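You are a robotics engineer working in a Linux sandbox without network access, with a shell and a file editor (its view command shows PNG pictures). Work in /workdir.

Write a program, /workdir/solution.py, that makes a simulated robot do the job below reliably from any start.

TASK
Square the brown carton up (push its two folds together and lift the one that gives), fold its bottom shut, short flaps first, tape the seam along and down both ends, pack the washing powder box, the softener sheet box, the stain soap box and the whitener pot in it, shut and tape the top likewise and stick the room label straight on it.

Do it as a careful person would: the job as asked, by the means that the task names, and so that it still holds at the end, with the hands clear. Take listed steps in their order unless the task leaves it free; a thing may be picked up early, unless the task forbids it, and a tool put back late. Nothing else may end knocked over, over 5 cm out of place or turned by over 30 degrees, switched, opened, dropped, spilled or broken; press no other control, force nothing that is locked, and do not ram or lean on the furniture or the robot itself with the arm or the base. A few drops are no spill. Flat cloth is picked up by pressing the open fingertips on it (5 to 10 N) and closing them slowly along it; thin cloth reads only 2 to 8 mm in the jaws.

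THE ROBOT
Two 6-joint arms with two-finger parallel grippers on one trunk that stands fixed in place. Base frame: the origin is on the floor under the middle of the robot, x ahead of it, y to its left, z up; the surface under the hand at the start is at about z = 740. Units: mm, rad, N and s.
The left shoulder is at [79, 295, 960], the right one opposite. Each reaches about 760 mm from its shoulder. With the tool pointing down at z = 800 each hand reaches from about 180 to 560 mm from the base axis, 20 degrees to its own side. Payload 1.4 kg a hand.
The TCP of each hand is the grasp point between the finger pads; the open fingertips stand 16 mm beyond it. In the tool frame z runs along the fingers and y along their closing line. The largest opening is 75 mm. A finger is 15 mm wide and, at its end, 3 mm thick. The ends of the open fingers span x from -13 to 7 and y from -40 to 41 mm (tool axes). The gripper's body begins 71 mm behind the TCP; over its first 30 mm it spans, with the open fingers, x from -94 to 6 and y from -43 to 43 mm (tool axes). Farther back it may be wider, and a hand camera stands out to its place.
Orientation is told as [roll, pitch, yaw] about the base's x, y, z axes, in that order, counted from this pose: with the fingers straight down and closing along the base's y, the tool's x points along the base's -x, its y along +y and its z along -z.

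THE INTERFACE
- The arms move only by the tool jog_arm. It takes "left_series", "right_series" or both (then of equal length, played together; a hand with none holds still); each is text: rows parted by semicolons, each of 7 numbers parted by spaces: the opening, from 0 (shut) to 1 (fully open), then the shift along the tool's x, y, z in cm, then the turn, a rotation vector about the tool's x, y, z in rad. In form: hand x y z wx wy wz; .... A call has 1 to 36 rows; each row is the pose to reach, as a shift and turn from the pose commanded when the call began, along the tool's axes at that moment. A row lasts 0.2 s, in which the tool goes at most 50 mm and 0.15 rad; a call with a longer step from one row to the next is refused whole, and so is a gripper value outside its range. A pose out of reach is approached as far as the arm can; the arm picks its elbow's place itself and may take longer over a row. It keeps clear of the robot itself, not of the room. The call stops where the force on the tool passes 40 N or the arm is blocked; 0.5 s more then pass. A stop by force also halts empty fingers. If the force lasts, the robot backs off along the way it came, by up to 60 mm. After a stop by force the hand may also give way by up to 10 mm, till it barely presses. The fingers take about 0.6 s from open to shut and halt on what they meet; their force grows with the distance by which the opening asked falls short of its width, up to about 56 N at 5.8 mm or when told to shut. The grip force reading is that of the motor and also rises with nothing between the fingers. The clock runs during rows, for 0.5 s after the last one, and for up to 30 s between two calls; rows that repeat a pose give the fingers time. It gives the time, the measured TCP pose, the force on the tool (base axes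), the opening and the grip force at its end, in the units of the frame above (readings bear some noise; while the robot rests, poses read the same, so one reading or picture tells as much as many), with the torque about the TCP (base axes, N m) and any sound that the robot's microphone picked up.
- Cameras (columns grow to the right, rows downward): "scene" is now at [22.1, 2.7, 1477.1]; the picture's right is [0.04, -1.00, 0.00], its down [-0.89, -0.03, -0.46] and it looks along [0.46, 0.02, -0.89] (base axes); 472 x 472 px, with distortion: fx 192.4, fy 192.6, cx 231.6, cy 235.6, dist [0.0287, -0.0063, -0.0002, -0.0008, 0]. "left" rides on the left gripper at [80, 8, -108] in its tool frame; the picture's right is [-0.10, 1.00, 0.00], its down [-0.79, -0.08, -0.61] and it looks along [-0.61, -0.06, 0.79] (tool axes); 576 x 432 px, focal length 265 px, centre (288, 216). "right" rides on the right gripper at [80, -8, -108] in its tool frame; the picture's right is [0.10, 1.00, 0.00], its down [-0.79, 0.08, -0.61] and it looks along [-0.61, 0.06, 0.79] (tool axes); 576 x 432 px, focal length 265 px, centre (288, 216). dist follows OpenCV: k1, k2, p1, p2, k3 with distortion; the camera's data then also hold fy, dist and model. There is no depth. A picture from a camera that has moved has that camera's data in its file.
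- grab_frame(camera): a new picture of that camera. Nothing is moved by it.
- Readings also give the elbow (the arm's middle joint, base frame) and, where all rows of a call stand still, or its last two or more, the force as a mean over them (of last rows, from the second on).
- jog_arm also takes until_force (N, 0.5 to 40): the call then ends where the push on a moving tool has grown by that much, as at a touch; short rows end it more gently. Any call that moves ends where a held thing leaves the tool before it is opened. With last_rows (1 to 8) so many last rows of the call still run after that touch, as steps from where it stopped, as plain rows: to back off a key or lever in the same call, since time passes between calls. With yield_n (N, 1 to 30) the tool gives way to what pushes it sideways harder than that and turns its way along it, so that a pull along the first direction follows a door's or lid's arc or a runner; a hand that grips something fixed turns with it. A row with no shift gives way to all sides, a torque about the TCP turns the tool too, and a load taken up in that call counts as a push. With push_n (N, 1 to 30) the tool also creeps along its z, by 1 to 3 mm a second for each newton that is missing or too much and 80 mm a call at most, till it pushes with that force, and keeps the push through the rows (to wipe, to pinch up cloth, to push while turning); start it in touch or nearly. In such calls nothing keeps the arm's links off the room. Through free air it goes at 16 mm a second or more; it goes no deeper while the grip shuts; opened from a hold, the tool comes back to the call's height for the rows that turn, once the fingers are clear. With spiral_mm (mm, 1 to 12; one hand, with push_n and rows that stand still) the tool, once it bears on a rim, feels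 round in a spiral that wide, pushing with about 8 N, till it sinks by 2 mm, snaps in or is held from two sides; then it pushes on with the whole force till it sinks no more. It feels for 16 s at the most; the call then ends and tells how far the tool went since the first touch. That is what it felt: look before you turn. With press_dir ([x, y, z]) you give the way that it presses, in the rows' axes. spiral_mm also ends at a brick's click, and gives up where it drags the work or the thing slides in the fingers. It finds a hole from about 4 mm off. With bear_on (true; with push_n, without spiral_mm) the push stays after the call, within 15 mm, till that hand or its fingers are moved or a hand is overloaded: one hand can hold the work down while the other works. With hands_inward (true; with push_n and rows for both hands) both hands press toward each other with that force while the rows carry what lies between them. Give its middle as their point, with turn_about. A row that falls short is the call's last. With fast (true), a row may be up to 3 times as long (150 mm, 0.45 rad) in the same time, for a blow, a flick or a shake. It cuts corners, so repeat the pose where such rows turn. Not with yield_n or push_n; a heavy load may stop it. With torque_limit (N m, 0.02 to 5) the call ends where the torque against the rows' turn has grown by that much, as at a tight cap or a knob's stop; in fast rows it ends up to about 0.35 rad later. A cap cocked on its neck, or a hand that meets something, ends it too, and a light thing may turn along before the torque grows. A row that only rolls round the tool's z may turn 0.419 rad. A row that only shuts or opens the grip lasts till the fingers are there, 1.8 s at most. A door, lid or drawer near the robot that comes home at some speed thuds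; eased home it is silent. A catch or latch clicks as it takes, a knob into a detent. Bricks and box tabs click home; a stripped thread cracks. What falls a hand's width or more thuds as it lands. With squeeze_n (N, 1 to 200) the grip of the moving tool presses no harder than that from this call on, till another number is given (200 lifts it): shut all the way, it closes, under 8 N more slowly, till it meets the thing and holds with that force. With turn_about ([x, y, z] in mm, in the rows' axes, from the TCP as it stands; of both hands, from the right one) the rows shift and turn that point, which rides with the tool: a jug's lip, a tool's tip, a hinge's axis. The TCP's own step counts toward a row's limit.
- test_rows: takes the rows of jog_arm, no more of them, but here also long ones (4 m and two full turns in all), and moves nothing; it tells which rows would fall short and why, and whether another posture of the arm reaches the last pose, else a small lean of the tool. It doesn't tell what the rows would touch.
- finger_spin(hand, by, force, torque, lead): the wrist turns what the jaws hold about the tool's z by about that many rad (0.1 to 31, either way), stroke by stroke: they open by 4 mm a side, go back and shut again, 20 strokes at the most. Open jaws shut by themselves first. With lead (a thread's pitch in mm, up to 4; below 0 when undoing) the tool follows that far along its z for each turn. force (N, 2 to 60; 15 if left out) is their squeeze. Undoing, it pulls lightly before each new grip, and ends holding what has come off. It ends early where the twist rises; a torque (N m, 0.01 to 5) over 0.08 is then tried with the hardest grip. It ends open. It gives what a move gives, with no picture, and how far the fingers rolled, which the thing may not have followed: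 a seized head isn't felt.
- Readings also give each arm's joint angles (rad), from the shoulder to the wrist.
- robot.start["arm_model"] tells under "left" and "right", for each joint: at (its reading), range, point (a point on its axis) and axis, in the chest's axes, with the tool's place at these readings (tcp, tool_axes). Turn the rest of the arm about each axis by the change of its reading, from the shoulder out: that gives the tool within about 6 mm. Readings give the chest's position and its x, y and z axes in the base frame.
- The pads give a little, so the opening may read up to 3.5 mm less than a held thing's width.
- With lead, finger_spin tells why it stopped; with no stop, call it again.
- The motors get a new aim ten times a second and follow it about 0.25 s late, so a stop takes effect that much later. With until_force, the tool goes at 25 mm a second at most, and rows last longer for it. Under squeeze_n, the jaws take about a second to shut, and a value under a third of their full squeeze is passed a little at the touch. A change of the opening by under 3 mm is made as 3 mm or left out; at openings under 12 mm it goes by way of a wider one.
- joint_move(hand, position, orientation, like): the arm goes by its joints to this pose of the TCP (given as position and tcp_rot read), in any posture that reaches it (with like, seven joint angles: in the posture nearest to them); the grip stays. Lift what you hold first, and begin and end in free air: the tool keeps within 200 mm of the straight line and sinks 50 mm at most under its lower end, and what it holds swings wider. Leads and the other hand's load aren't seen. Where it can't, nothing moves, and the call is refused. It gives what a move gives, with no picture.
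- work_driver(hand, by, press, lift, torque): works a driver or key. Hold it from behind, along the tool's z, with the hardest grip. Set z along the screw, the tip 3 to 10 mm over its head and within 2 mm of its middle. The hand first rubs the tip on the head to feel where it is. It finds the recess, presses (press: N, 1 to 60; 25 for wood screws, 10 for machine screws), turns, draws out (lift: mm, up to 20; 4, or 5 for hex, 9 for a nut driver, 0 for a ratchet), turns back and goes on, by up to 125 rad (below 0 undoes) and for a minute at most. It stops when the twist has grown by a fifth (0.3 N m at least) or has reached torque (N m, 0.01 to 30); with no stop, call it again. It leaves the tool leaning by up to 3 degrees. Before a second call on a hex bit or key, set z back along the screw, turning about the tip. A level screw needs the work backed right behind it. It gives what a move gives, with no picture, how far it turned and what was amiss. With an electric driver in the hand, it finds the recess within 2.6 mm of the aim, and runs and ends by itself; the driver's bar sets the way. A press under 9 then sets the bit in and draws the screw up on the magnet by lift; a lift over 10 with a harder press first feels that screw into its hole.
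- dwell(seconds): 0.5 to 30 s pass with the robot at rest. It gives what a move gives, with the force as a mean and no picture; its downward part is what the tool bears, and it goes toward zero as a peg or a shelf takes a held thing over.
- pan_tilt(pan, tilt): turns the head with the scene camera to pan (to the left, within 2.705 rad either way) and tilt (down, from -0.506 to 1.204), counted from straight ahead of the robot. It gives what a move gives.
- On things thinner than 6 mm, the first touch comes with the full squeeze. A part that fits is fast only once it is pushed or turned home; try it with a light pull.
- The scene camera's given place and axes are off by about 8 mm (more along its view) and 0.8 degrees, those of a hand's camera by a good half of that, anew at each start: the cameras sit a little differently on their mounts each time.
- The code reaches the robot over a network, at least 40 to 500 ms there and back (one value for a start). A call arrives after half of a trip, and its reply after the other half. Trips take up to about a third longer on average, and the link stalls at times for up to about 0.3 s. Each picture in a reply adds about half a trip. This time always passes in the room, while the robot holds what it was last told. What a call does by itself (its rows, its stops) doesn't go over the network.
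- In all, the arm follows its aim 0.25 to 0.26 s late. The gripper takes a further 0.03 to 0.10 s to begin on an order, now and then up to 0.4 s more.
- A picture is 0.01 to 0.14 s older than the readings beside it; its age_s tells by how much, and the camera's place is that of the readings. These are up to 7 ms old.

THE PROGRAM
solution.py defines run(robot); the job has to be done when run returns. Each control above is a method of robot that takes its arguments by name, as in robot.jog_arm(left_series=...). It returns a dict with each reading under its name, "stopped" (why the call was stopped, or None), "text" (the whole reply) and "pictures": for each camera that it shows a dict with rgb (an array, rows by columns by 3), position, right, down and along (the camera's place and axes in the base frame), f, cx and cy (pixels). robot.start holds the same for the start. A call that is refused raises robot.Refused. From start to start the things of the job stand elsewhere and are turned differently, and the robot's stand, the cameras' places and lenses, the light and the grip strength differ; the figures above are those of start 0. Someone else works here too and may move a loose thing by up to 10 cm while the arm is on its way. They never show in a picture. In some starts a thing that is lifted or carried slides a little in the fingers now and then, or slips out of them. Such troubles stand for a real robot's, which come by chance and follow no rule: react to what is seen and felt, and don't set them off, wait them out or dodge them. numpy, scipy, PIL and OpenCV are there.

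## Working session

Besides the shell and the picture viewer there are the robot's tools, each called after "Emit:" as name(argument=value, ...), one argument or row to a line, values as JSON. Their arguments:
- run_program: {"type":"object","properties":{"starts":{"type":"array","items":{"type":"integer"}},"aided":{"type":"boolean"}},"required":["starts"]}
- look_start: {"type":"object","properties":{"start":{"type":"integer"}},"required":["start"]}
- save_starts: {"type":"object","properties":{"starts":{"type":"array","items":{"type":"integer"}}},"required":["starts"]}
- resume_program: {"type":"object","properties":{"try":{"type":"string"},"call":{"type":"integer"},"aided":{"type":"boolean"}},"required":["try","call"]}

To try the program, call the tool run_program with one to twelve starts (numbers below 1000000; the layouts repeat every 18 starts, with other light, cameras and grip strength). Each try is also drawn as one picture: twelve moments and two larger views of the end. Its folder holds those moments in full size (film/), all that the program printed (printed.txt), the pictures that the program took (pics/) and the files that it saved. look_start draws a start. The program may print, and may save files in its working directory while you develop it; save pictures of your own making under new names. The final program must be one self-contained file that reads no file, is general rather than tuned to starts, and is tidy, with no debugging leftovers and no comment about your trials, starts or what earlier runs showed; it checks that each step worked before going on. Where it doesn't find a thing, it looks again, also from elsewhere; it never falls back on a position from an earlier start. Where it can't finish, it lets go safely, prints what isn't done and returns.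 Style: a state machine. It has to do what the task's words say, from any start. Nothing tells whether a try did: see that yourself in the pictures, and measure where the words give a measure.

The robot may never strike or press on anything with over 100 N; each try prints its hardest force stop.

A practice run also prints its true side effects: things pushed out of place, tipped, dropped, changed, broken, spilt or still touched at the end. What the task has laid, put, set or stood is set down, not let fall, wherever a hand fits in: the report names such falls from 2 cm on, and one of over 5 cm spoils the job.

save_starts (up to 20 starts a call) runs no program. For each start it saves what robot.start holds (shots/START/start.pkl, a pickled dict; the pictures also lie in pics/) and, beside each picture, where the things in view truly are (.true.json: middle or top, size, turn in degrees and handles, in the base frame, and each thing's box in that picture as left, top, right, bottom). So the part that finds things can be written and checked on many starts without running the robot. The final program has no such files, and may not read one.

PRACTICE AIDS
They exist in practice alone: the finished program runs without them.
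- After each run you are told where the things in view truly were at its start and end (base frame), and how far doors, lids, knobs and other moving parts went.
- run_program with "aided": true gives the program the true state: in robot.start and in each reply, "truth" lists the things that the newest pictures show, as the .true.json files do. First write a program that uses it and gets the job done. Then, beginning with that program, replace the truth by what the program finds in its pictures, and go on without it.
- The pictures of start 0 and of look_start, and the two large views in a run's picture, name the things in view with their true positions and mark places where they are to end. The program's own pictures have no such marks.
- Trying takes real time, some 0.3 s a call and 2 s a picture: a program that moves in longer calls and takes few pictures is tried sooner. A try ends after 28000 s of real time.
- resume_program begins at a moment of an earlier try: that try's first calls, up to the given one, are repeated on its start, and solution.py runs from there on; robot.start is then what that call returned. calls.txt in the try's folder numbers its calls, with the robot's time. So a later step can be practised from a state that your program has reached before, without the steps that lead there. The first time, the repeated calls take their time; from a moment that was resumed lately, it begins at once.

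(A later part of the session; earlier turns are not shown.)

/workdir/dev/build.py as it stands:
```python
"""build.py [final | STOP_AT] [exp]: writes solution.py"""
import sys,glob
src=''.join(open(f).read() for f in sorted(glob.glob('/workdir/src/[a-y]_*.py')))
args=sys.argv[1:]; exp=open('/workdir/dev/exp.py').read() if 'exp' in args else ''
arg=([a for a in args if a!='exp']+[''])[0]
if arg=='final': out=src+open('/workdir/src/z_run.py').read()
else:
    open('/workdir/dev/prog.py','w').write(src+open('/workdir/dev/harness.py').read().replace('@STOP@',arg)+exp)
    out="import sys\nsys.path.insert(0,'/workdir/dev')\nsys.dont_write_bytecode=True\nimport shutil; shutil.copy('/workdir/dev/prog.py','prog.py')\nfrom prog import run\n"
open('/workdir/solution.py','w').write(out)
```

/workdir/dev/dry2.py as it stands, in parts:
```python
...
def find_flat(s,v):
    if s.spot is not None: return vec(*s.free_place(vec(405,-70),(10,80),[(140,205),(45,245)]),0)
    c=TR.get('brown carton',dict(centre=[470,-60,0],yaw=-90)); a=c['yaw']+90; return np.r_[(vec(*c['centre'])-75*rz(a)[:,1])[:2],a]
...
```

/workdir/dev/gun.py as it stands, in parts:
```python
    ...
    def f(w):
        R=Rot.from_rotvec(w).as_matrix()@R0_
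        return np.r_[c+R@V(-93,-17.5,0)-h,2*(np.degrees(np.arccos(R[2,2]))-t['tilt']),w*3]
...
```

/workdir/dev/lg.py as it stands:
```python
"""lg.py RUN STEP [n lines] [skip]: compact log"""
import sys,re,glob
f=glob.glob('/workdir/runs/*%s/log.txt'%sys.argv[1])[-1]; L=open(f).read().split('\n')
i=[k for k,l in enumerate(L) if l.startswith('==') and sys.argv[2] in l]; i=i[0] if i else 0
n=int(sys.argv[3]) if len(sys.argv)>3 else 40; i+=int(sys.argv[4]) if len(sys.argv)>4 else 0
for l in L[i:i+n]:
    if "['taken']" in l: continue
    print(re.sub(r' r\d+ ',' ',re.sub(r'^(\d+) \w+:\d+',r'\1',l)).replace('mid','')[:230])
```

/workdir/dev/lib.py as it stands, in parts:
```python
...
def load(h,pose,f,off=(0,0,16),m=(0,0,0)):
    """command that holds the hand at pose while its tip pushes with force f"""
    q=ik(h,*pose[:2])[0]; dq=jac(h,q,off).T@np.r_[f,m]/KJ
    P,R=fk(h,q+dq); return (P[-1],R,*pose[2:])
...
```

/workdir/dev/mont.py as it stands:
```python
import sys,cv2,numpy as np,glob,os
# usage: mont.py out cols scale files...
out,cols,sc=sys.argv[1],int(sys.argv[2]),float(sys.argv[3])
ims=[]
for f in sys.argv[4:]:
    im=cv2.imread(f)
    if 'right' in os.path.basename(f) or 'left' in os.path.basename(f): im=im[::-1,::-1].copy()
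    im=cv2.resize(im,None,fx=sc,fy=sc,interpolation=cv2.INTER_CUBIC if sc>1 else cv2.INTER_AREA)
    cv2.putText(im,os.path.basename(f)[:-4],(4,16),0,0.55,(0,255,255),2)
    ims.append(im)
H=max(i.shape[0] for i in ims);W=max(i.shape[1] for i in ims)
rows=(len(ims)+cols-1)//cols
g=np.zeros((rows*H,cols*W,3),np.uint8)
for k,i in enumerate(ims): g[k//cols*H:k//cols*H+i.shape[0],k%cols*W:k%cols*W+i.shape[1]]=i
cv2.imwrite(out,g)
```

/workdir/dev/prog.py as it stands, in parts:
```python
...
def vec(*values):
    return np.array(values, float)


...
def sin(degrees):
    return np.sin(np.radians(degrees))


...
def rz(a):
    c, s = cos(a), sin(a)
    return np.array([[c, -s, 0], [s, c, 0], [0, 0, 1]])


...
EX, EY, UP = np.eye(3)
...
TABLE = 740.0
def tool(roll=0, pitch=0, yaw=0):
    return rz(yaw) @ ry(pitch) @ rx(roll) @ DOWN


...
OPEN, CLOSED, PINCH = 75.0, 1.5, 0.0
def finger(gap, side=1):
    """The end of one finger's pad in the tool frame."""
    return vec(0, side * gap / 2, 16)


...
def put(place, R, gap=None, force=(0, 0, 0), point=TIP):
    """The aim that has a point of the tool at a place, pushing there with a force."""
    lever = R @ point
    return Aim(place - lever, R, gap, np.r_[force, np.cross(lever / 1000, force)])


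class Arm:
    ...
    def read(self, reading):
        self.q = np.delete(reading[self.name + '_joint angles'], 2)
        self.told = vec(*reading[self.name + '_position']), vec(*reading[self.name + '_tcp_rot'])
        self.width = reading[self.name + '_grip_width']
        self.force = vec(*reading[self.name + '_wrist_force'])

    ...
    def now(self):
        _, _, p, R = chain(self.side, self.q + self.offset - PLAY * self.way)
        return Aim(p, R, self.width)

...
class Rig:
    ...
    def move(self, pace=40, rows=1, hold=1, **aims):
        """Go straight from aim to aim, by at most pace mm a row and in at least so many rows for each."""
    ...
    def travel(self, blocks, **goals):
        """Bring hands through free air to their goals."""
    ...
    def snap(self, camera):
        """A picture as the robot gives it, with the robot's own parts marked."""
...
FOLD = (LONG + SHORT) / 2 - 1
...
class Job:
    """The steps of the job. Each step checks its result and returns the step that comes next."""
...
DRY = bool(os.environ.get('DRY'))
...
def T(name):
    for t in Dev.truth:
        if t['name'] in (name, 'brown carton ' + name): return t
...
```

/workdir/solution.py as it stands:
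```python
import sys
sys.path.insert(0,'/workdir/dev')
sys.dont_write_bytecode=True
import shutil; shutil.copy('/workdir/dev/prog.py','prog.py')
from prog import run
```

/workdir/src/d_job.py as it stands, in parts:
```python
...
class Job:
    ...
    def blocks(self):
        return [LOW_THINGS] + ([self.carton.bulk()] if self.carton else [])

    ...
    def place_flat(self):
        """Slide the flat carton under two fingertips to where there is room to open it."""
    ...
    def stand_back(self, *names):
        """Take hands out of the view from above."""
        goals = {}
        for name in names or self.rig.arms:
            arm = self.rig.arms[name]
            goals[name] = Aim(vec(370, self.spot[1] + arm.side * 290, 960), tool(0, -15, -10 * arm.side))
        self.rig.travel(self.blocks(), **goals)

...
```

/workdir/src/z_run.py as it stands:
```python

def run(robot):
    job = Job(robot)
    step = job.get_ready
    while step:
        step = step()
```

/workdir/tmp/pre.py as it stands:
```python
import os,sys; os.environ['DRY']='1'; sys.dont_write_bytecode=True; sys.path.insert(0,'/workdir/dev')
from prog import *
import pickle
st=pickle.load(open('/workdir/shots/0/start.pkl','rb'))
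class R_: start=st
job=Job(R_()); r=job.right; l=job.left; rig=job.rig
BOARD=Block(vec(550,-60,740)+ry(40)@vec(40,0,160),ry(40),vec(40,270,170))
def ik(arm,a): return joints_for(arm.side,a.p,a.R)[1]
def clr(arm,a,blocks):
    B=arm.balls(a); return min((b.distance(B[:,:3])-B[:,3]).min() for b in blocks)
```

```bash
cd /workdir && cat > dev/exp.py <<'E'
def theta():
    for n in ('left wall','right wall','back wall'):
        t=T(n)
        if t and 'now' in t: return t['now'] if n!='back wall' else 180-t['now']
def open_carton(self):
    rig=self.rig; Y=rz(self.flat[2]); side=Y[:,1]; st=dict(mid=vec(*self.flat[:2],TABLE),lo=12,ro=12)
    def variant(lgap,ltilt,rgap,rtilt,rlift=0):
        at=lambda y,z: st['mid']+y*side+z*UP
        lp=finger(lgap) if lgap>20 else finger(-lgap); rp=finger(rgap)
        lh=0 if lgap>20 else lgap*sin(ltilt); rh=rgap*sin(rtilt)
        L=lambda out,h,f=(0,0,0): put(at(FOLD+out-h**2/740,h+lh),Y@tool(-ltilt),lgap,f,lp)
        Rr=lambda out,h,f=(0,0,0): put(at(-FOLD-3-out,h+rh),Y@tool(rtilt),rgap,f,rp)
        outs=lambda:((self.left.now().at(lp)-at(FOLD,0))@side,(at(-FOLD-3,0)-self.right.now().at(rp))@side)
        rig.move(left=L(12,24),right=Rr(12,24))
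        rig.move(rows=3,left=L(10,0,-3*UP),right=Rr(10,0,-3*UP))
        fl=self.left.now().at(lp)[2]-TABLE-lh; fr=self.right.now().at(rp)[2]-TABLE-rh
        lo,ro=outs(); d=(lo+ro+6)/2
        rig.move(rows=5,hold=2,left=L(lo-d,0,-7*side-2*UP),right=Rr(ro-d,rlift,7*side-2*UP*(rlift==0)))
        lo,ro=outs(); zl,zr=self.left.now().at(lp)[2]-TABLE-lh-fl,self.right.now().at(rp)[2]-TABLE-rh-fr
        for k,(push,h) in enumerate(((9,14),(10,28),(12,30),(15,30),(18,30),(21,30),(24,30),(27,30),(30,30))):
            try: rig.move(rows=2,left=L(lo-.3*(push-7),h,push*(UP*(h-15)/370-side)),right=Rr(ro-.3*(push-7),fr+zr,push*(side-0.1*UP)))
            except Trouble as t: break
            if not DRY and ((theta() or 0)>5 or sum(outs())<lo+ro-30): break
        print('L',lgap,ltilt,'R',rgap,rtilt,rlift,'w %.1f %.1f floor %.1f %.1f z %.1f %.1f outs %d %d'%(self.left.width,self.right.width,fl,fr,zl,zr,lo,ro),'-> %d N theta %.1f d %d'%(push,theta() or 0,sum(outs())-lo-ro))
        rig.move(rows=3,left=L(lo,22,-8*side),right=Rr(ro,fr+3,8*side))
        rig.move(rows=3,left=L(lo,6,-4*side),right=Rr(ro,fr+3,4*side))
        rig.move(rows=2,left=L(lo+20,14),right=Rr(ro+20,14))
        if not DRY and (lo+ro<-25 or abs(lo-ro)>24 or sum(outs())<lo+ro-10 or (theta() or 0)<0):
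            rig.move(rows=2,left=L(lo+25,80),right=Rr(ro+25,80)); self.stand_back(); self.flat=self.find_flat(rig.snap('scene')); self.place_flat(); st['mid']=vec(*self.flat[:2],TABLE); up()
        else: st['mid']=st['mid']+side*(lo-ro)/2
    up=lambda: rig.travel(self.blocks(),left=put(st['mid']+side*205+UP*100,Y@tool(-30),40),right=put(st['mid']-side*205+UP*100,Y@tool(15),CLOSED))
    up()
    for v in ((40,30,1.5,5),(40,30,1.5,25),(40,30,5,25),(40,30,8,25),(40,30,11,25),(40,30,14,25),(1.5,30,5,25),(5,30,5,25),(5,30,8,25),(8,30,8,25),(1.5,50,8,25),(1.5,50,1.5,5)): variant(*v)
Job.open_carton=open_carton
E
python dev/build.py exp && python dev/dry2.py 0 | tail -5 | cut -c1-150
```

```text
L 5 30 R 8 25 0 w 5.0 8.0 floor 0.0 -0.0 z 0.0 -0.0 outs -2 -2 -> 30 N theta 0.0 d -15
L 8 30 R 8 25 0 w 8.0 8.0 floor 0.0 -0.0 z 0.0 -0.0 outs -2 -2 -> 30 N theta 0.0 d -15
L 1.5 50 R 8 25 0 w 1.5 8.0 floor 0.0 -0.0 z -0.0 -0.0 outs -3 -2 -> 30 N theta 0.0 d -15
L 1.5 50 R 1.5 5 0 w 1.5 1.5 floor 0.0 0.0 z -0.0 -0.0 outs -2 -3 -> 30 N theta 0.0 d -15
get_ready@0 calibrate@6 place_flat@40 open_carton@49 end@230 clock 380 real 2  
```

Emit:
resume_program(
  try="runs/081_start0",
  call=58,
  aided=true,
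)

```text
start 0: the program ran to its end; ended at 447 s after 180 calls; force stops 0; side effects: none; picture: runs/082_start0/film.png
truly, at the start (base frame, mm): brown carton middle [308.0, -19.0, 742.0], turned -90.0 degrees; washing powder box middle [401.0, 391.0, 760.0], turned 145.0 degrees; brown carton inside top [266.0, -19.0, 818.0], turned -90.0 degrees; softener sheet box middle [352.0, 321.0, 757.0], turned 145.0 degrees; stain soap box middle [335.0, 222.0, 757.0], turned 145.0 degrees; whitener pot middle [264.0, 271.0, 764.0], turned 145.0 degrees; room label middle [550.0, -365.0, 815.0], turned -108.0 degrees; brown carton left bottom flap middle [226.0, 17.0, 748.0], turned to 0.0 degrees (shut 90.0, open 0.0); brown carton left wall middle [308.0, 16.0, 748.0], turned to 2.0 degrees (shut 90.0, open 0.0); brown carton front bottom flap middle [222.0, -18.0, 742.0], turned to 0.0 degrees (shut 90.0, open 0.0); brown carton left top flap middle [391.0, 16.0, 748.0], turned to 0.0 degrees (shut 90.0, open 0.0); brown carton front top flap middle [395.0, -19.0, 742.0], turned to 0.0 degrees (shut 90.0, open 0.0); brown carton back bottom flap middle [221.0, -168.0, 751.0], turned to 0.0 degrees (shut 90.0, open 0.0); brown carton back wall middle [307.0, -169.0, 751.0], turned to 178.0 degrees (shut 90.0, open 0.0); goods tray middle [350.0, 319.0, 746.0], turned 145.0 degrees; brown carton back top flap middle [394.0, -169.0, 751.0], turned to 0.0 degrees (shut 90.0, open 0.0)
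truly, at the end (base frame, mm): brown carton middle [412.0, -12.0, 742.0], turned -91.0 degrees; washing powder box middle [400.0, 411.0, 760.0], turned 143.0 degrees; brown carton inside top [369.0, -11.0, 818.0], turned -91.0 degrees; softener sheet box middle [349.0, 343.0, 757.0], turned 143.0 degrees; stain soap box middle [328.0, 245.0, 757.0], turned 143.0 degrees; whitener pot middle [260.0, 296.0, 764.0], turned 143.0 degrees; room label middle [550.0, -365.0, 815.0], turned -108.0 degrees; brown carton left wall middle [412.0, 23.0, 748.0], turned to 2.0 degrees (shut 90.0, open 0.0); brown carton right wall middle [409.0, -197.0, 744.0], turned to 2.0 degrees (shut 90.0, open 0.0); red tape gun middle [302.0, -385.0, 769.0], turned -17.0 degrees; brown carton left bottom flap middle [330.0, 24.0, 748.0], turned to 0.2 degrees (shut 90.0, open 0.0); brown carton right bottom flap middle [327.0, -196.0, 744.0], turned to 0.1 degrees (shut 90.0, open 0.0); brown carton back wall middle [410.0, -162.0, 751.0], turned to 178.0 degrees (shut 90.0, open 0.0); brown carton right top flap middle [492.0, -198.0, 744.0], turned to 0.1 degrees (shut 90.0, open 0.0); brown carton left top flap middle [494.0, 22.0, 748.0], turned to 0.2 degrees (shut 90.0, open 0.0); brown carton back bottom flap middle [323.0, -161.0, 751.0], turned to 0.0 degrees (shut 90.0, open 0.0)
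truly, parts that move: brown carton left bottom flap turns from 90 (shut) to 0 (open) degrees: 0 at the start, 0 to 0.2 on the way, 0.2 at the end; brown carton left wall turns from 90 (shut) to 0 (open) degrees: 2 at the start, 2 to 8.4 on the way, 2 at the end; brown carton front bottom flap turns from 90 (shut) to 0 (open) degrees: 0 at the start, 0 to 0.1 on the way, 0.1 at the end; brown carton left top flap turns from 90 (shut) to 0 (open) degrees: 0 at the start, 0 to 0.2 on the way, 0.2 at the end; brown carton front top flap turns from 90 (shut) to 0 (open) degrees: 0 at the start, 0 to 0 on the way, 0 at the end; brown carton back bottom flap turns from 90 (shut) to 0 (open) degrees: 0 at the start, 0 to 0 on the way, 0 at the end; brown carton back wall turns from 90 (shut) to 0 (open) degrees: 178 at the start, 171.6 to 178 on the way, 178 at the end; brown carton back top flap turns from 90 (shut) to 0 (open) degrees: 0 at the start, 0 to 0 on the way, 0 at the end
resume 081_start0/ck_058_open_carton.sig 0.003
L 40 30 R 1.5 5 0 w 41.2 0.0 floor -3.2 -2.9 z 2.4 -0.5 outs 3 -3 -> 21 N theta 8.0 d -9
L 40 30 R 1.5 25 0 w 39.6 1.7 floor -2.3 8.1 z 9.4 4.3 outs -26 -28 -> 9 N theta 2.0 d -78
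L 40 30 R 5 25 0 w 40.3 5.6 floor -2.8 14.0 z 8.2 -3.7 outs -27 -31 -> 9 N theta 2.0 d -79
L 40 30 R 8 25 0 w 39.6 7.3 floor -2.8 14.1 z 11.5 1.0 outs -29 -30 -> 9 N theta 2.0 d -77
L 40 30 R 11 25 0 w 40.3 11.6 floor -3.0 14.3 z 10.0 0.8 outs -28 -30 -> 9 N theta 2.0 d -76
L 40 30 R 14 25 0 w 40.3 13.9 floor -2.8 14.7 z 10.2 0.3 outs -28 -31 -> 9 N theta 2.0 d -79
L 1.5 30 R 5 25 0 w 1.3 5.6 floor -2.8 14.4 z 10.2 -1.9 outs -27 -32 -> 9 N theta 2.0 d -77
L 5 30 R 5 25 0 w 5.6 6.9 floor -2.6 6.0 z 4.6 -0.4 outs -7 -4 -> 12 N theta 6.7 d -4
L 5 30 R 8 25 0 w 5.6 8.6 floor -2.9 13.5 z 4.3 -8.6 outs -5 -8 -> 12 N theta 6.6 d -4
L 8 30 R 8 25 0 w 8.2 8.6 floor -2.9 5.4 z 3.4 -1.2 outs -9 -6 -> 12 N theta 7.1 d -5
L 1.5 50 R 8 25 0 w 0.7 7.6 floor -3.0 5.1 z 5.0 -0.4 outs -3 -4 -> 9 N theta 2.0 d -63
L 1.5 50 R 1.5 5 0 w 0.7 1.0 floor 4.2 -4.5 z 3.6 3.8 outs -17 -33 -> 9 N theta 2.0 d -60
open_carton@58 end@238 clock 447 real 400 mid(411,-87,746) y-91 t0
```

Emit:
resume_program(
  try="runs/081_start4",
  call=49,
  aided=true,
)

```text
start 4: the program ran to its end; ended at 336 s after 168 calls; force stops 0; side effects: none; picture: runs/083_start4/film.png
truly, at the start (base frame, mm): brown carton middle [338.0, -48.0, 742.0], turned -110.0 degrees; washing powder box middle [328.0, 229.0, 760.0], turned 9.0 degrees; brown carton inside top [299.0, -34.0, 818.0], turned -110.0 degrees; softener sheet box middle [315.0, 313.0, 757.0], turned 9.0 degrees; stain soap box middle [259.0, 397.0, 757.0], turned 9.0 degrees; whitener pot middle [344.0, 410.0, 764.0], turned 9.0 degrees; room label middle [580.0, -457.0, 815.0], turned -79.0 degrees; brown carton left wall middle [350.0, -15.0, 748.0], turned to 2.0 degrees (shut 90.0, open 0.0); brown carton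 back wall middle [287.0, -189.0, 751.0], turned to 178.0 degrees (shut 90.0, open 0.0); brown carton front bottom flap middle [257.0, -19.0, 742.0], turned to 0.0 degrees (shut 90.0, open 0.0); brown carton left bottom flap middle [273.0, 13.0, 748.0], turned to 0.0 degrees (shut 90.0, open 0.0); brown carton front top flap middle [419.0, -78.0, 742.0], turned to 0.0 degrees (shut 90.0, open 0.0); brown carton left top flap middle [428.0, -43.0, 748.0], turned to 0.0 degrees (shut 90.0, open 0.0); brown carton back bottom flap middle [206.0, -160.0, 751.0], turned to 0.0 degrees (shut 90.0, open 0.0); brown carton back top flap middle [368.0, -219.0, 751.0], turned to 0.0 degrees (shut 90.0, open 0.0); goods tray middle [315.0, 316.0, 746.0], turned 9.0 degrees
truly, at the end (base frame, mm): brown carton middle [423.0, -4.0, 742.0], turned -92.0 degrees; washing powder box middle [328.0, 229.0, 760.0], turned 9.0 degrees; brown carton inside top [381.0, -2.0, 818.0], turned -92.0 degrees; softener sheet box middle [315.0, 313.0, 757.0], turned 9.0 degrees; stain soap box middle [259.0, 397.0, 757.0], turned 9.0 degrees; whitener pot middle [344.0, 410.0, 764.0], turned 9.0 degrees; room label middle [580.0, -457.0, 815.0], turned -79.0 degrees; brown carton right wall middle [416.0, -189.0, 744.0], turned to 2.0 degrees (shut 90.0, open 0.0); brown carton left wall middle [424.0, 32.0, 748.0], turned to 2.0 degrees (shut 90.0, open 0.0); brown carton right bottom flap middle [334.0, -186.0, 744.0], turned to 0.1 degrees (shut 90.0, open 0.0); brown carton left bottom flap middle [342.0, 34.0, 748.0], turned to 0.2 degrees (shut 90.0, open 0.0); brown carton back wall middle [418.0, -153.0, 751.0], turned to 178.0 degrees (shut 90.0, open 0.0); brown carton left top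 flap middle [507.0, 29.0, 748.0], turned to -0.0 degrees (shut 90.0, open 0.0); brown carton back bottom flap middle [331.0, -150.0, 751.0], turned to 0.2 degrees (shut 90.0, open 0.0); brown carton front bottom flap middle [337.0, 0.0, 742.0], turned to 0.0 degrees (shut 90.0, open 0.0); red tape gun middle [348.0, -452.0, 769.0], turned -9.0 degrees
truly, parts that move: brown carton left wall turns from 90 (shut) to 0 (open) degrees: 2 at the start, 2 to 10.4 on the way, 2 at the end; brown carton back wall turns from 90 (shut) to 0 (open) degrees: 178 at the start, 169.6 to 178 on the way, 178 at the end; brown carton front bottom flap turns from 90 (shut) to 0 (open) degrees: 0 at the start, 0 to 0.1 on the way, 0 at the end; brown carton left bottom flap turns from 90 (shut) to 0 (open) degrees: 0 at the start, 0 to 0.2 on the way, 0.2 at the end; brown carton front top flap turns from 90 (shut) to 0 (open) degrees: 0 at the start, 0 to 0.4 on the way, 0 at the end; brown carton left top flap turns from 90 (shut) to 0 (open) degrees: 0 at the start, 0 to 0.1 on the way, -0 at the end; brown carton back bottom flap turns from 90 (shut) to 0 (open) degrees: 0 at the start, 0 to 0.2 on the way, 0.2 at the end; brown carton back top flap turns from 90 (shut) to 0 (open) degrees: 0 at the start, 0 to 0.5 on the way, 0.1 at the end
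resume 081_start4/ck_049_open_carton.sig 0.002
L 40 30 R 1.5 5 0 w 42.2 0.0 floor -1.7 -3.6 z 1.6 0.4 outs 0 3 -> 27 N theta 8.9 d -14
L 40 30 R 1.5 25 0 w 42.2 0.0 floor -1.5 -2.9 z 2.0 0.3 outs 1 0 -> 30 N theta 2.0 d -16
L 40 30 R 5 25 0 w 41.4 4.2 floor -1.2 -2.8 z 1.9 0.2 outs 1 1 -> 18 N theta 8.3 d -8
L 40 30 R 8 25 0 w 42.2 5.3 floor -1.8 -3.1 z 2.6 0.1 outs 1 1 -> 30 N theta 9.7 d -17
L 40 30 R 11 25 0 w 41.4 9.1 floor -1.6 -3.3 z 1.7 1.0 outs 0 3 -> 21 N theta 9.1 d -11
L 40 30 R 14 25 0 w 40.7 12.9 floor -1.6 -3.0 z 1.7 0.3 outs 1 1 -> 10 N theta 6.1 d -1
L 1.5 30 R 5 25 0 w 0.0 3.0 floor -1.8 -2.6 z 1.8 0.2 outs 2 3 -> 30 N theta 2.0 d -16
L 5 30 R 5 25 0 w 4.2 3.0 floor -1.2 -2.7 z 1.1 -0.0 outs 3 2 -> 30 N theta 10.4 d -17
L 5 30 R 8 25 0 w 4.2 6.8 floor -1.5 -3.1 z 1.8 0.6 outs 3 2 -> 24 N theta 9.6 d -12
L 8 30 R 8 25 0 w 5.7 6.5 floor -1.8 -3.0 z 2.3 0.8 outs 1 3 -> 30 N theta 2.0 d -16
L 1.5 50 R 8 25 0 w 1.9 8.7 floor 5.6 -2.3 z 4.3 7.1 outs -18 -26 -> 9 N theta 2.0 d -58
L 1.5 50 R 1.5 5 0 w 0.4 0.0 floor -0.8 -3.4 z 1.1 0.3 outs 4 1 -> 30 N theta 2.0 d -15
open_carton@49 end@217 clock 336 real 426 mid(420,-78,746) y-92 t0
```

```bash
cd /workdir && python dev/lg.py 082_start0 open_carton 44 11 | cut -c1-150; python dev/mont.py tmp/m.png 3 0.9 runs/082_start0/film/0[4-6]*.png
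```

```text
69 l[406,88,774] e[-6,-1,2] w40 F6 r[421,-261,737] e[1,4,-3] w1 F6 (410,-77,759) y-89 t7 lw=8
70 l[410,90,756] e[-2,0,0] w40 F4 r[421,-263,737] e[1,2,-3] w1 F6 (411,-77,748) y-89 t1 lw=3
71 l[408,114,757] e[-3,4,-7] w40 F7 r[416,-285,749] e[-4,-1,-5] w2 F3 (411,-77,746) y-90 t0 
72 l[408,104,767] e[-4,3,-7] w40 F5 r[420,-279,765] e[-1,-3,1] w2 F8 (411,-77,746) y-90 t0 
73 l[405,105,747] e[-7,5,-3] w40 F9 r[421,-280,748] e[0,-6,8] w2 F10 (411,-77,746) y-90 t0 
74 l[414,64,758] e[2,-23,8] w40 F8 r[420,-235,753] e[0,26,12] w2 F3 (412,-107,747) y-91 t2 
75 l[412,24,778] e[-1,-38,14] w40 F3 r[408,-197,755] e[-12,38,2] w2 F7 (411,-120,746) y-90 t0 
76 l[413,30,785] e[0,-32,13] w40 F4 r[410,-201,756] e[-10,35,5] w2 F7 (411,-120,746) y-90 t0 
77 l[414,45,767] e[1,-18,11] w40 F3 r[412,-219,750] e[-8,17,-1] w2 F5 (411,-120,746) y-90 t0 
78 l[409,84,758] e[-4,1,-6] w40 F8 r[416,-257,750] e[-4,-2,-5] w2 F4 (411,-122,746) y-89 t0 
79 l[415,77,832] e[3,-2,2] w40 F3 r[423,-262,820] e[3,-2,0] w2 F3 (411,-122,746) y-89 t0 
   fit find_flat:854 [ 418.6 -119.1    1.1] 38 / 44 (411,-122,746) y-89 t0 
82 l[406,-20,843] e[-2,-1,3] w1 F12 r[410,-219,841] e[-1,0,1] w2 F7 (411,-122,746) y-89 t0 
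83 l[403,-18,763] e[-5,1,-2] w1 F2 r[407,-220,765] e[-3,0,0] w2 F2 (411,-122,746) y-89 t0 
84 l[401,-16,748] e[-7,3,-3] w1 F10 r[402,-221,749] e[-8,-2,-2] w2 F8 (411,-122,746) y-89 t0 
85 l[402,30,748] e[-5,9,-3] w1 F9 r[399,-174,749] e[-5,6,-2] w2 F9 (411,-77,746) y-90 t0 
86 l[401,27,749] e[-5,7,-5] w1 F3 r[402,-183,750] e[-3,-3,-4] w2 F4 (411,-77,746) y-90 t0 
87 l[409,18,836] e[3,-2,-4] w1 F3 r[415,-180,838] e[10,0,-2] w2 F3 (411,-77,746) y-90 t0 
   fit find_flat:854 [417.7 -74.4   0.8] 40 / 44 (411,-77,746) y-90 t0 
90 l[412,133,839] e[-1,3,-1] w40 F7 r[417,-280,841] e[-6,-1,1] w2 F7 (411,-77,746) y-90 t0 
91 l[407,106,769] e[-7,2,-5] w40 F2 r[420,-278,764] e[-3,-2,-1] w6 F2 (411,-77,746) y-90 t0 
92 l[409,108,747] e[-5,6,-3] w40 F7 r[425,-279,755] e[2,-5,14] w5 F15 (411,-77,746) y-90 t0 
93 l[413,65,757] e[-1,-24,7] w40 F7 r[421,-232,751] e[-1,28,10] w6 F3 (411,-105,747) y-90 t1 
94 l[416,25,778] e[2,-39,14] w40 F4 r[410,-194,754] e[-11,37,3] w6 F7 (411,-116,746) y-90 t0 
95 l[417,31,787] e[2,-33,15] w40 F4 r[412,-200,763] e[-9,32,5] w6 F4 (411,-116,746) y-90 t0 
96 l[415,48,766] e[1,-17,10] w40 F4 r[415,-216,759] e[-6,17,0] w6 F5 (411,-116,746) y-90 t0 
97 l[410,88,757] e[-4,4,-7] w40 F6 r[423,-254,757] e[1,-2,2] w6 F8 (411,-116,746) y-90 t0 
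98 l[420,82,832] e[6,1,2] w40 F2 r[423,-260,821] e[1,-3,0] w6 F3 (411,-116,746) y-90 t0 
   fit find_flat:854 [ 418.6 -113.3    0.2] 33 / 44 (411,-116,746) y-90 t0 
101 l[404,-10,839] e[-5,3,-1] w1 F12 r[410,-214,842] e[1,-1,2] w2 F7 (411,-116,746) y-90 t0 
102 l[401,-9,758] e[-8,5,-7] w1 F2 r[405,-216,762] e[-4,-2,-3] w2 F2 (411,-116,746) y-90 t0 
103 l[402,-9,748] e[-7,4,-3] w1 F9 r[403,-216,749] e[-7,-3,-2] w2 F9 (411,-116,746) y-90 t0 
104 l[402,30,748] e[-4,10,-3] w1 F11 r[403,-175,749] e[-2,5,-2] w2 F10 (412,-77,746) y-89 t0 
105 l[402,29,748] e[-4,9,-6] w1 F2 r[403,-182,749] e[-2,-2,-5] w2 F5 (412,-77,746) y-89 t0 
106 l[405,20,836] e[-1,0,-4] w1 F5 r[410,-182,837] e[4,-2,-3] w2 F3 (412,-77,746) y-89 t0 
   fit find_flat:854 [419.7 -74.1   0.6] 38 / 44 (412,-77,746) y-89 t0 
109 l[413,134,839] e[-2,4,-1] w40 F7 r[418,-278,840] e[-6,1,0] w2 F8 (412,-77,746) y-89 t0 
110 l[409,106,773] e[-6,2,-1] w40 F2 r[422,-281,762] e[-2,-4,-4] w7 F1 (412,-77,746) y-89 t0 
111 l[412,108,747] e[-4,6,-3] w40 F7 r[426,-282,756] e[2,-8,14] w7 F15 (412,-77,746) y-89 t0 
112 l[416,64,760] e[0,-25,10] w40 F8 r[422,-234,756] e[-1,29,15] w7 F4 (413,-108,747) y-90 t2 
```

```bash
cd /workdir && cat > tmp/lay.py <<'E'
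import json,glob
LAY={}
for n in range(18):
    LAY[n]={t['name']:t for f in glob.glob(f'/workdir/shots/{n}/pics/*true.json') for t in json.load(open(f))['things']}
E
cat > tmp/s2.py <<'E'
exec(open('tmp/pre.py').read()); exec(open('tmp/lay.py').read())
for n in range(18):
    L=LAY[n]; f=lambda k:(np.round(L[k]['centre'][:2]).astype(int).tolist(),int(L[k]['yaw'])) if k in L else None
    print(n,'label',f('room label'),'feeder',f('label feeder'),'gun',f('red tape gun'),'tray',f('goods tray'))
for k in ('room label','label feeder','red tape gun'): print([L[k] for L in LAY.values() if k in L][:1])
E
python tmp/s2.py; cat dev/gun.py dev/vis.py | cut -c1-220
```

```text
0 label ([550, -365], -108) feeder None gun None tray ([350, 319], 145)
1 label ([680, -435], -94) feeder None gun ([457, -474], 4) tray ([553, 307], -41)
2 label ([631, -426], -95) feeder None gun None tray ([347, 236], 121)
3 label ([620, -360], -88) feeder None gun None tray ([324, 220], 102)
4 label ([580, -457], -79) feeder None gun None tray ([315, 316], 9)
5 label ([691, -411], -71) feeder None gun None tray None
6 label ([658, -393], -113) feeder None gun ([399, -333], 8) tray None
7 label ([641, -505], -79) feeder None gun None tray ([416, 265], -125)
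8 label ([549, -405], -91) feeder None gun None tray ([341, 301], 116)
9 label ([519, -370], -90) feeder None gun None tray ([310, 321], -71)
10 label ([722, -501], -92) feeder None gun None tray ([530, 276], -125)
11 label ([632, -403], -91) feeder None gun None tray ([484, 366], 6)
12 label ([576, -403], -82) feeder None gun ([341, -372], -3) tray None
13 label ([628, -446], -79) feeder None gun None tray ([414, 295], -20)
14 label ([619, -370], -90) feeder None gun None tray ([460, 262], 100)
15 label ([624, -381], -94) feeder None gun None tray ([503, 305], -87)
16 label ([721, -442], -113) feeder None gun None tray ([497, 263], 40)
17 label ([691, -385], -106) feeder None gun None tray ([469, 299], 108)
[{'name': 'room label', 'centre': [550.0, -365.0, 815.0], 'size': [76.0, 114.0, 0.0], 'yaw': -108.0, 'tilt': 0, 'foot_top_z': [814.0, 816.0]}]
[]
[{'name': 'red tape gun', 'centre': [457.0, -474.0, 769.0], 'size': [307.0, 125.0, 58.0], 'yaw': 4.0, 'tilt': 0, 'foot_top_z': [740.0, 798.0], 'handles': [[365.0, -498.0, 769.0]]}]
from st import *
ROLL=V(141.5,-50.5,0); 
def grip(gam,ug=-85,flip=1,deep=8):
    """tool pose in gun frame"""
    g=np.radians(gam); z=V(np.sin(g),0,-np.cos(g)); x=flip*V(-np.cos(g),0,-np.sin(g))
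    return V(ug,-17,0)+deep*z,frame(z,x)
def gunR(psi,beta):
    b=np.radians(beta); u=V(np.cos(b),0,-np.sin(b)); v=V(np.sin(b),0,np.cos(b))
    return rz(psi)@np.column_stack([u,v,np.cross(u,v)])
def hand(roller,Rg,G): return roller+Rg@(G[0]-ROLL),Rg@G[1]
def tpath(H):
    return [(150,H-40,85),(122,H-50,85),(122,H+5,85),(90,H+12,75),(30,H+12,70),(-40,H+12,50),(-110,H+12,35),(-122,H-30,35),(-122,H-75,35),(-122,H-75,60)]
if __name__=='__main__':
  for cx in (360,420):
    for flip in (1,-1):
      print('cx',cx,'flip',flip,' psi 15..-75')
      for gam in (-30,-15,0,15,30,45):
        G=grip(gam,flip=flip); o=[]
        for psi in range(15,-76,-15):
            o.append('/'.join('%5.2f'%margin('right',[hand(V(cx,-20,z)+rz(psi)@V(s,0,0),gunR(psi,be),G) for s,z,be in tpath(H)]) for H in (911,836)))
        print('%4d'%gam,'  '.join(o))
def gunpose(b,dry=None):
    if DRY and dry: return V(*dry[:2],769),dry[2]
    t=b.T('red tape gun'); print('   gun',t['centre'],t['yaw'],t['tilt']); return V(*t['centre']),t['yaw']
def swing(b,c,yaw,by):
    P0=c+rz(yaw)@V(50,0,0); sg=np.sign(by)
    def w(a,gap,z,**k):
        p=P0+rz(yaw+a)@V(-135,-17+sg*(22+gap),0); p[2]=z
        return dict(k,right=(*tip(p,ori(0,0,60 if sg>0 else -80)),.02))
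    b.path([w(0,20,930),w(0,20,762)],hold=1)
    b.path([w(a,0,762,n=2) for a in np.linspace(0,by,7)],hold=2)
    b.path([w(by,25,762,n=2),w(by,25,900)])
GUNPTS=np.array([(u,v,w) for w in (-29,29) for u,v in [(35.5+54*np.cos(a),8.5+54*np.sin(a)) for a in np.arange(12)*np.pi/6]+[(141.5+12*np.cos(a),-50.5+12*np.sin(a)) for a in np.arange(8)*np.pi/4]+[(130,-25)]]+[(u,v,w) fo
def gunof(pose,G):
    Rg=pose[1]@G[1].T; return pose[0]-Rg@G[0],Rg
def gunpts(pose,G):
    c,Rg=gunof(pose,G); return c+GUNPTS@Rg.T
def gload(P,G,f=(0,0,0),W=5.8,dq=0):
    """command that holds the gun at hand pose P while its roller pushes with f"""
    q=ik('right',*P[:2])[0]; com=G[1].T@(V(20,0,0)-G[0]); ro=G[1].T@(ROLL-G[0])
    d=(jac('right',q,com).T@V(0,0,W,0,0,0)+jac('right',q,ro).T@np.r_[f,0,0,0])/KJ
    A,R=fk('right',q+d+dq); return A[-1],R
def roller(P,G):
    c,Rg=gunof(P,G); u=Rg[:,0]
    return c+Rg@ROLL,np.degrees(np.arctan2(-u[2],Rg[2,1]))
def truegun(b,G):
    """gun centre and axes from the truth"""
    c0,R0_=gunof(b.pose('right'),G); t=b.T('red tape gun')
    if DRY or not t or 'handles' not in t: return c0,R0_
    from scipy.optimize import least_squares
    c=V(*t['centre']); h=V(*t['handles'][0])
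    def f(w):
        R=Rot.from_rotvec(w).as_matrix()@R0_
        return np.r_[c+R@V(-93,-17.5,0)-h,2*(np.degrees(np.arccos(R[2,2]))-t['tilt']),w*3]
    return c,Rot.from_rotvec(least_squares(f,np.zeros(3)).x).as_matrix()@R0_
def trueG(b,G):
    """grip transform that makes the readings agree with the truth now"""
    c,R=truegun(b,G); p,Rh=b.pose('right'); return R.T@(p-c),R.T@Rh
class GS:
    """servo of the gun's roller in the box frame"""
    def __init__(s,b,c,psi,G,top=52,true=True,skew=0):
        s.b,s.c,s.psi,s.G0,s.top,s.true,s.skew=b,c,psi,G,top,true,skew; s.G=s.Gc=trueG(b,G) if true else G
        s.off=V(0,0,0)
    def cmd(s,x,y,z,be,f):
        P=hand(s.c+rz(s.psi)@(V(x,y,s.top+z)+s.off),gunR(s.psi+s.skew,be),s.Gc)
        return gload(P,s.Gc,rz(s.psi)@f,W=4)
    def at(s,x,y,z,be,fx,fz):
        for i in range(3): s.off=s.off+rz(-s.psi)@(roller(s.b.cmd['right'],s.Gc)[0]-roller(s.cmd(x,y,z,be,V(fx,0,fz)),s.Gc)[0])
    def now(s):
        p,be=roller(s.b.pose('right'),s.G); return rz(-s.psi)@(p-s.c)-V(0,0,s.top),be
    def go(s,wps,n=2,gain=.6,rep=0,tol=3,say=True,look=None):
        b=s.b
        for k,(x,y,z,be,*f) in enumerate(list(wps)+[wps[-1]]*rep):
            f=V(f[0],0,f[1]) if f else V(0,0,0)
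            b.path([dict(right=s.cmd(x,y,z,be,f),n=n)],hold=1)
            if s.true: s.G=trueG(b,s.G0)
            p,bb=s.now(); e=V(x,y,z)-p
            if f.any(): e-=unit(f)*(e@unit(f))
            if not DRY: s.off=np.clip(s.off+gain*e,-40,40)
            if say and not DRY: print(b.n,(x,y,z,be),p,round(bb),b.F('right'),end=''); b.carton()
            if look and look(k): b.pic('left'); b.pic('right')
            if k>=len(wps)-1 and np.linalg.norm(e)<tol: break
from lib import *
def hsv(p): return cv2.cvtColor(p['rgb'],cv2.COLOR_RGB2HSV).astype(int).transpose(2,0,1)
def blobs(m,amin=10):
    n,l,st,ce=cv2.connectedComponentsWithStats(m.astype(np.uint8))
    return [np.argwhere(l==i)[:,::-1].astype(float) for i in range(1,n) if st[i,4]>=amin]
def findgun(p):
    H,S,Vv=hsv(p); red=((H<6)|(H>172))&(S>130)&(Vv>90); B=[]
    for q in blobs(red,40):
        g=ground(p,q,793); c=g.mean(0); w,v=np.linalg.eigh(np.cov(g[:,:2].T))
        if 150<c[0]<750 and -800<c[1]<-100: B.append((c,np.sqrt(w)*2,v[:,1],len(q)))
    return B
```

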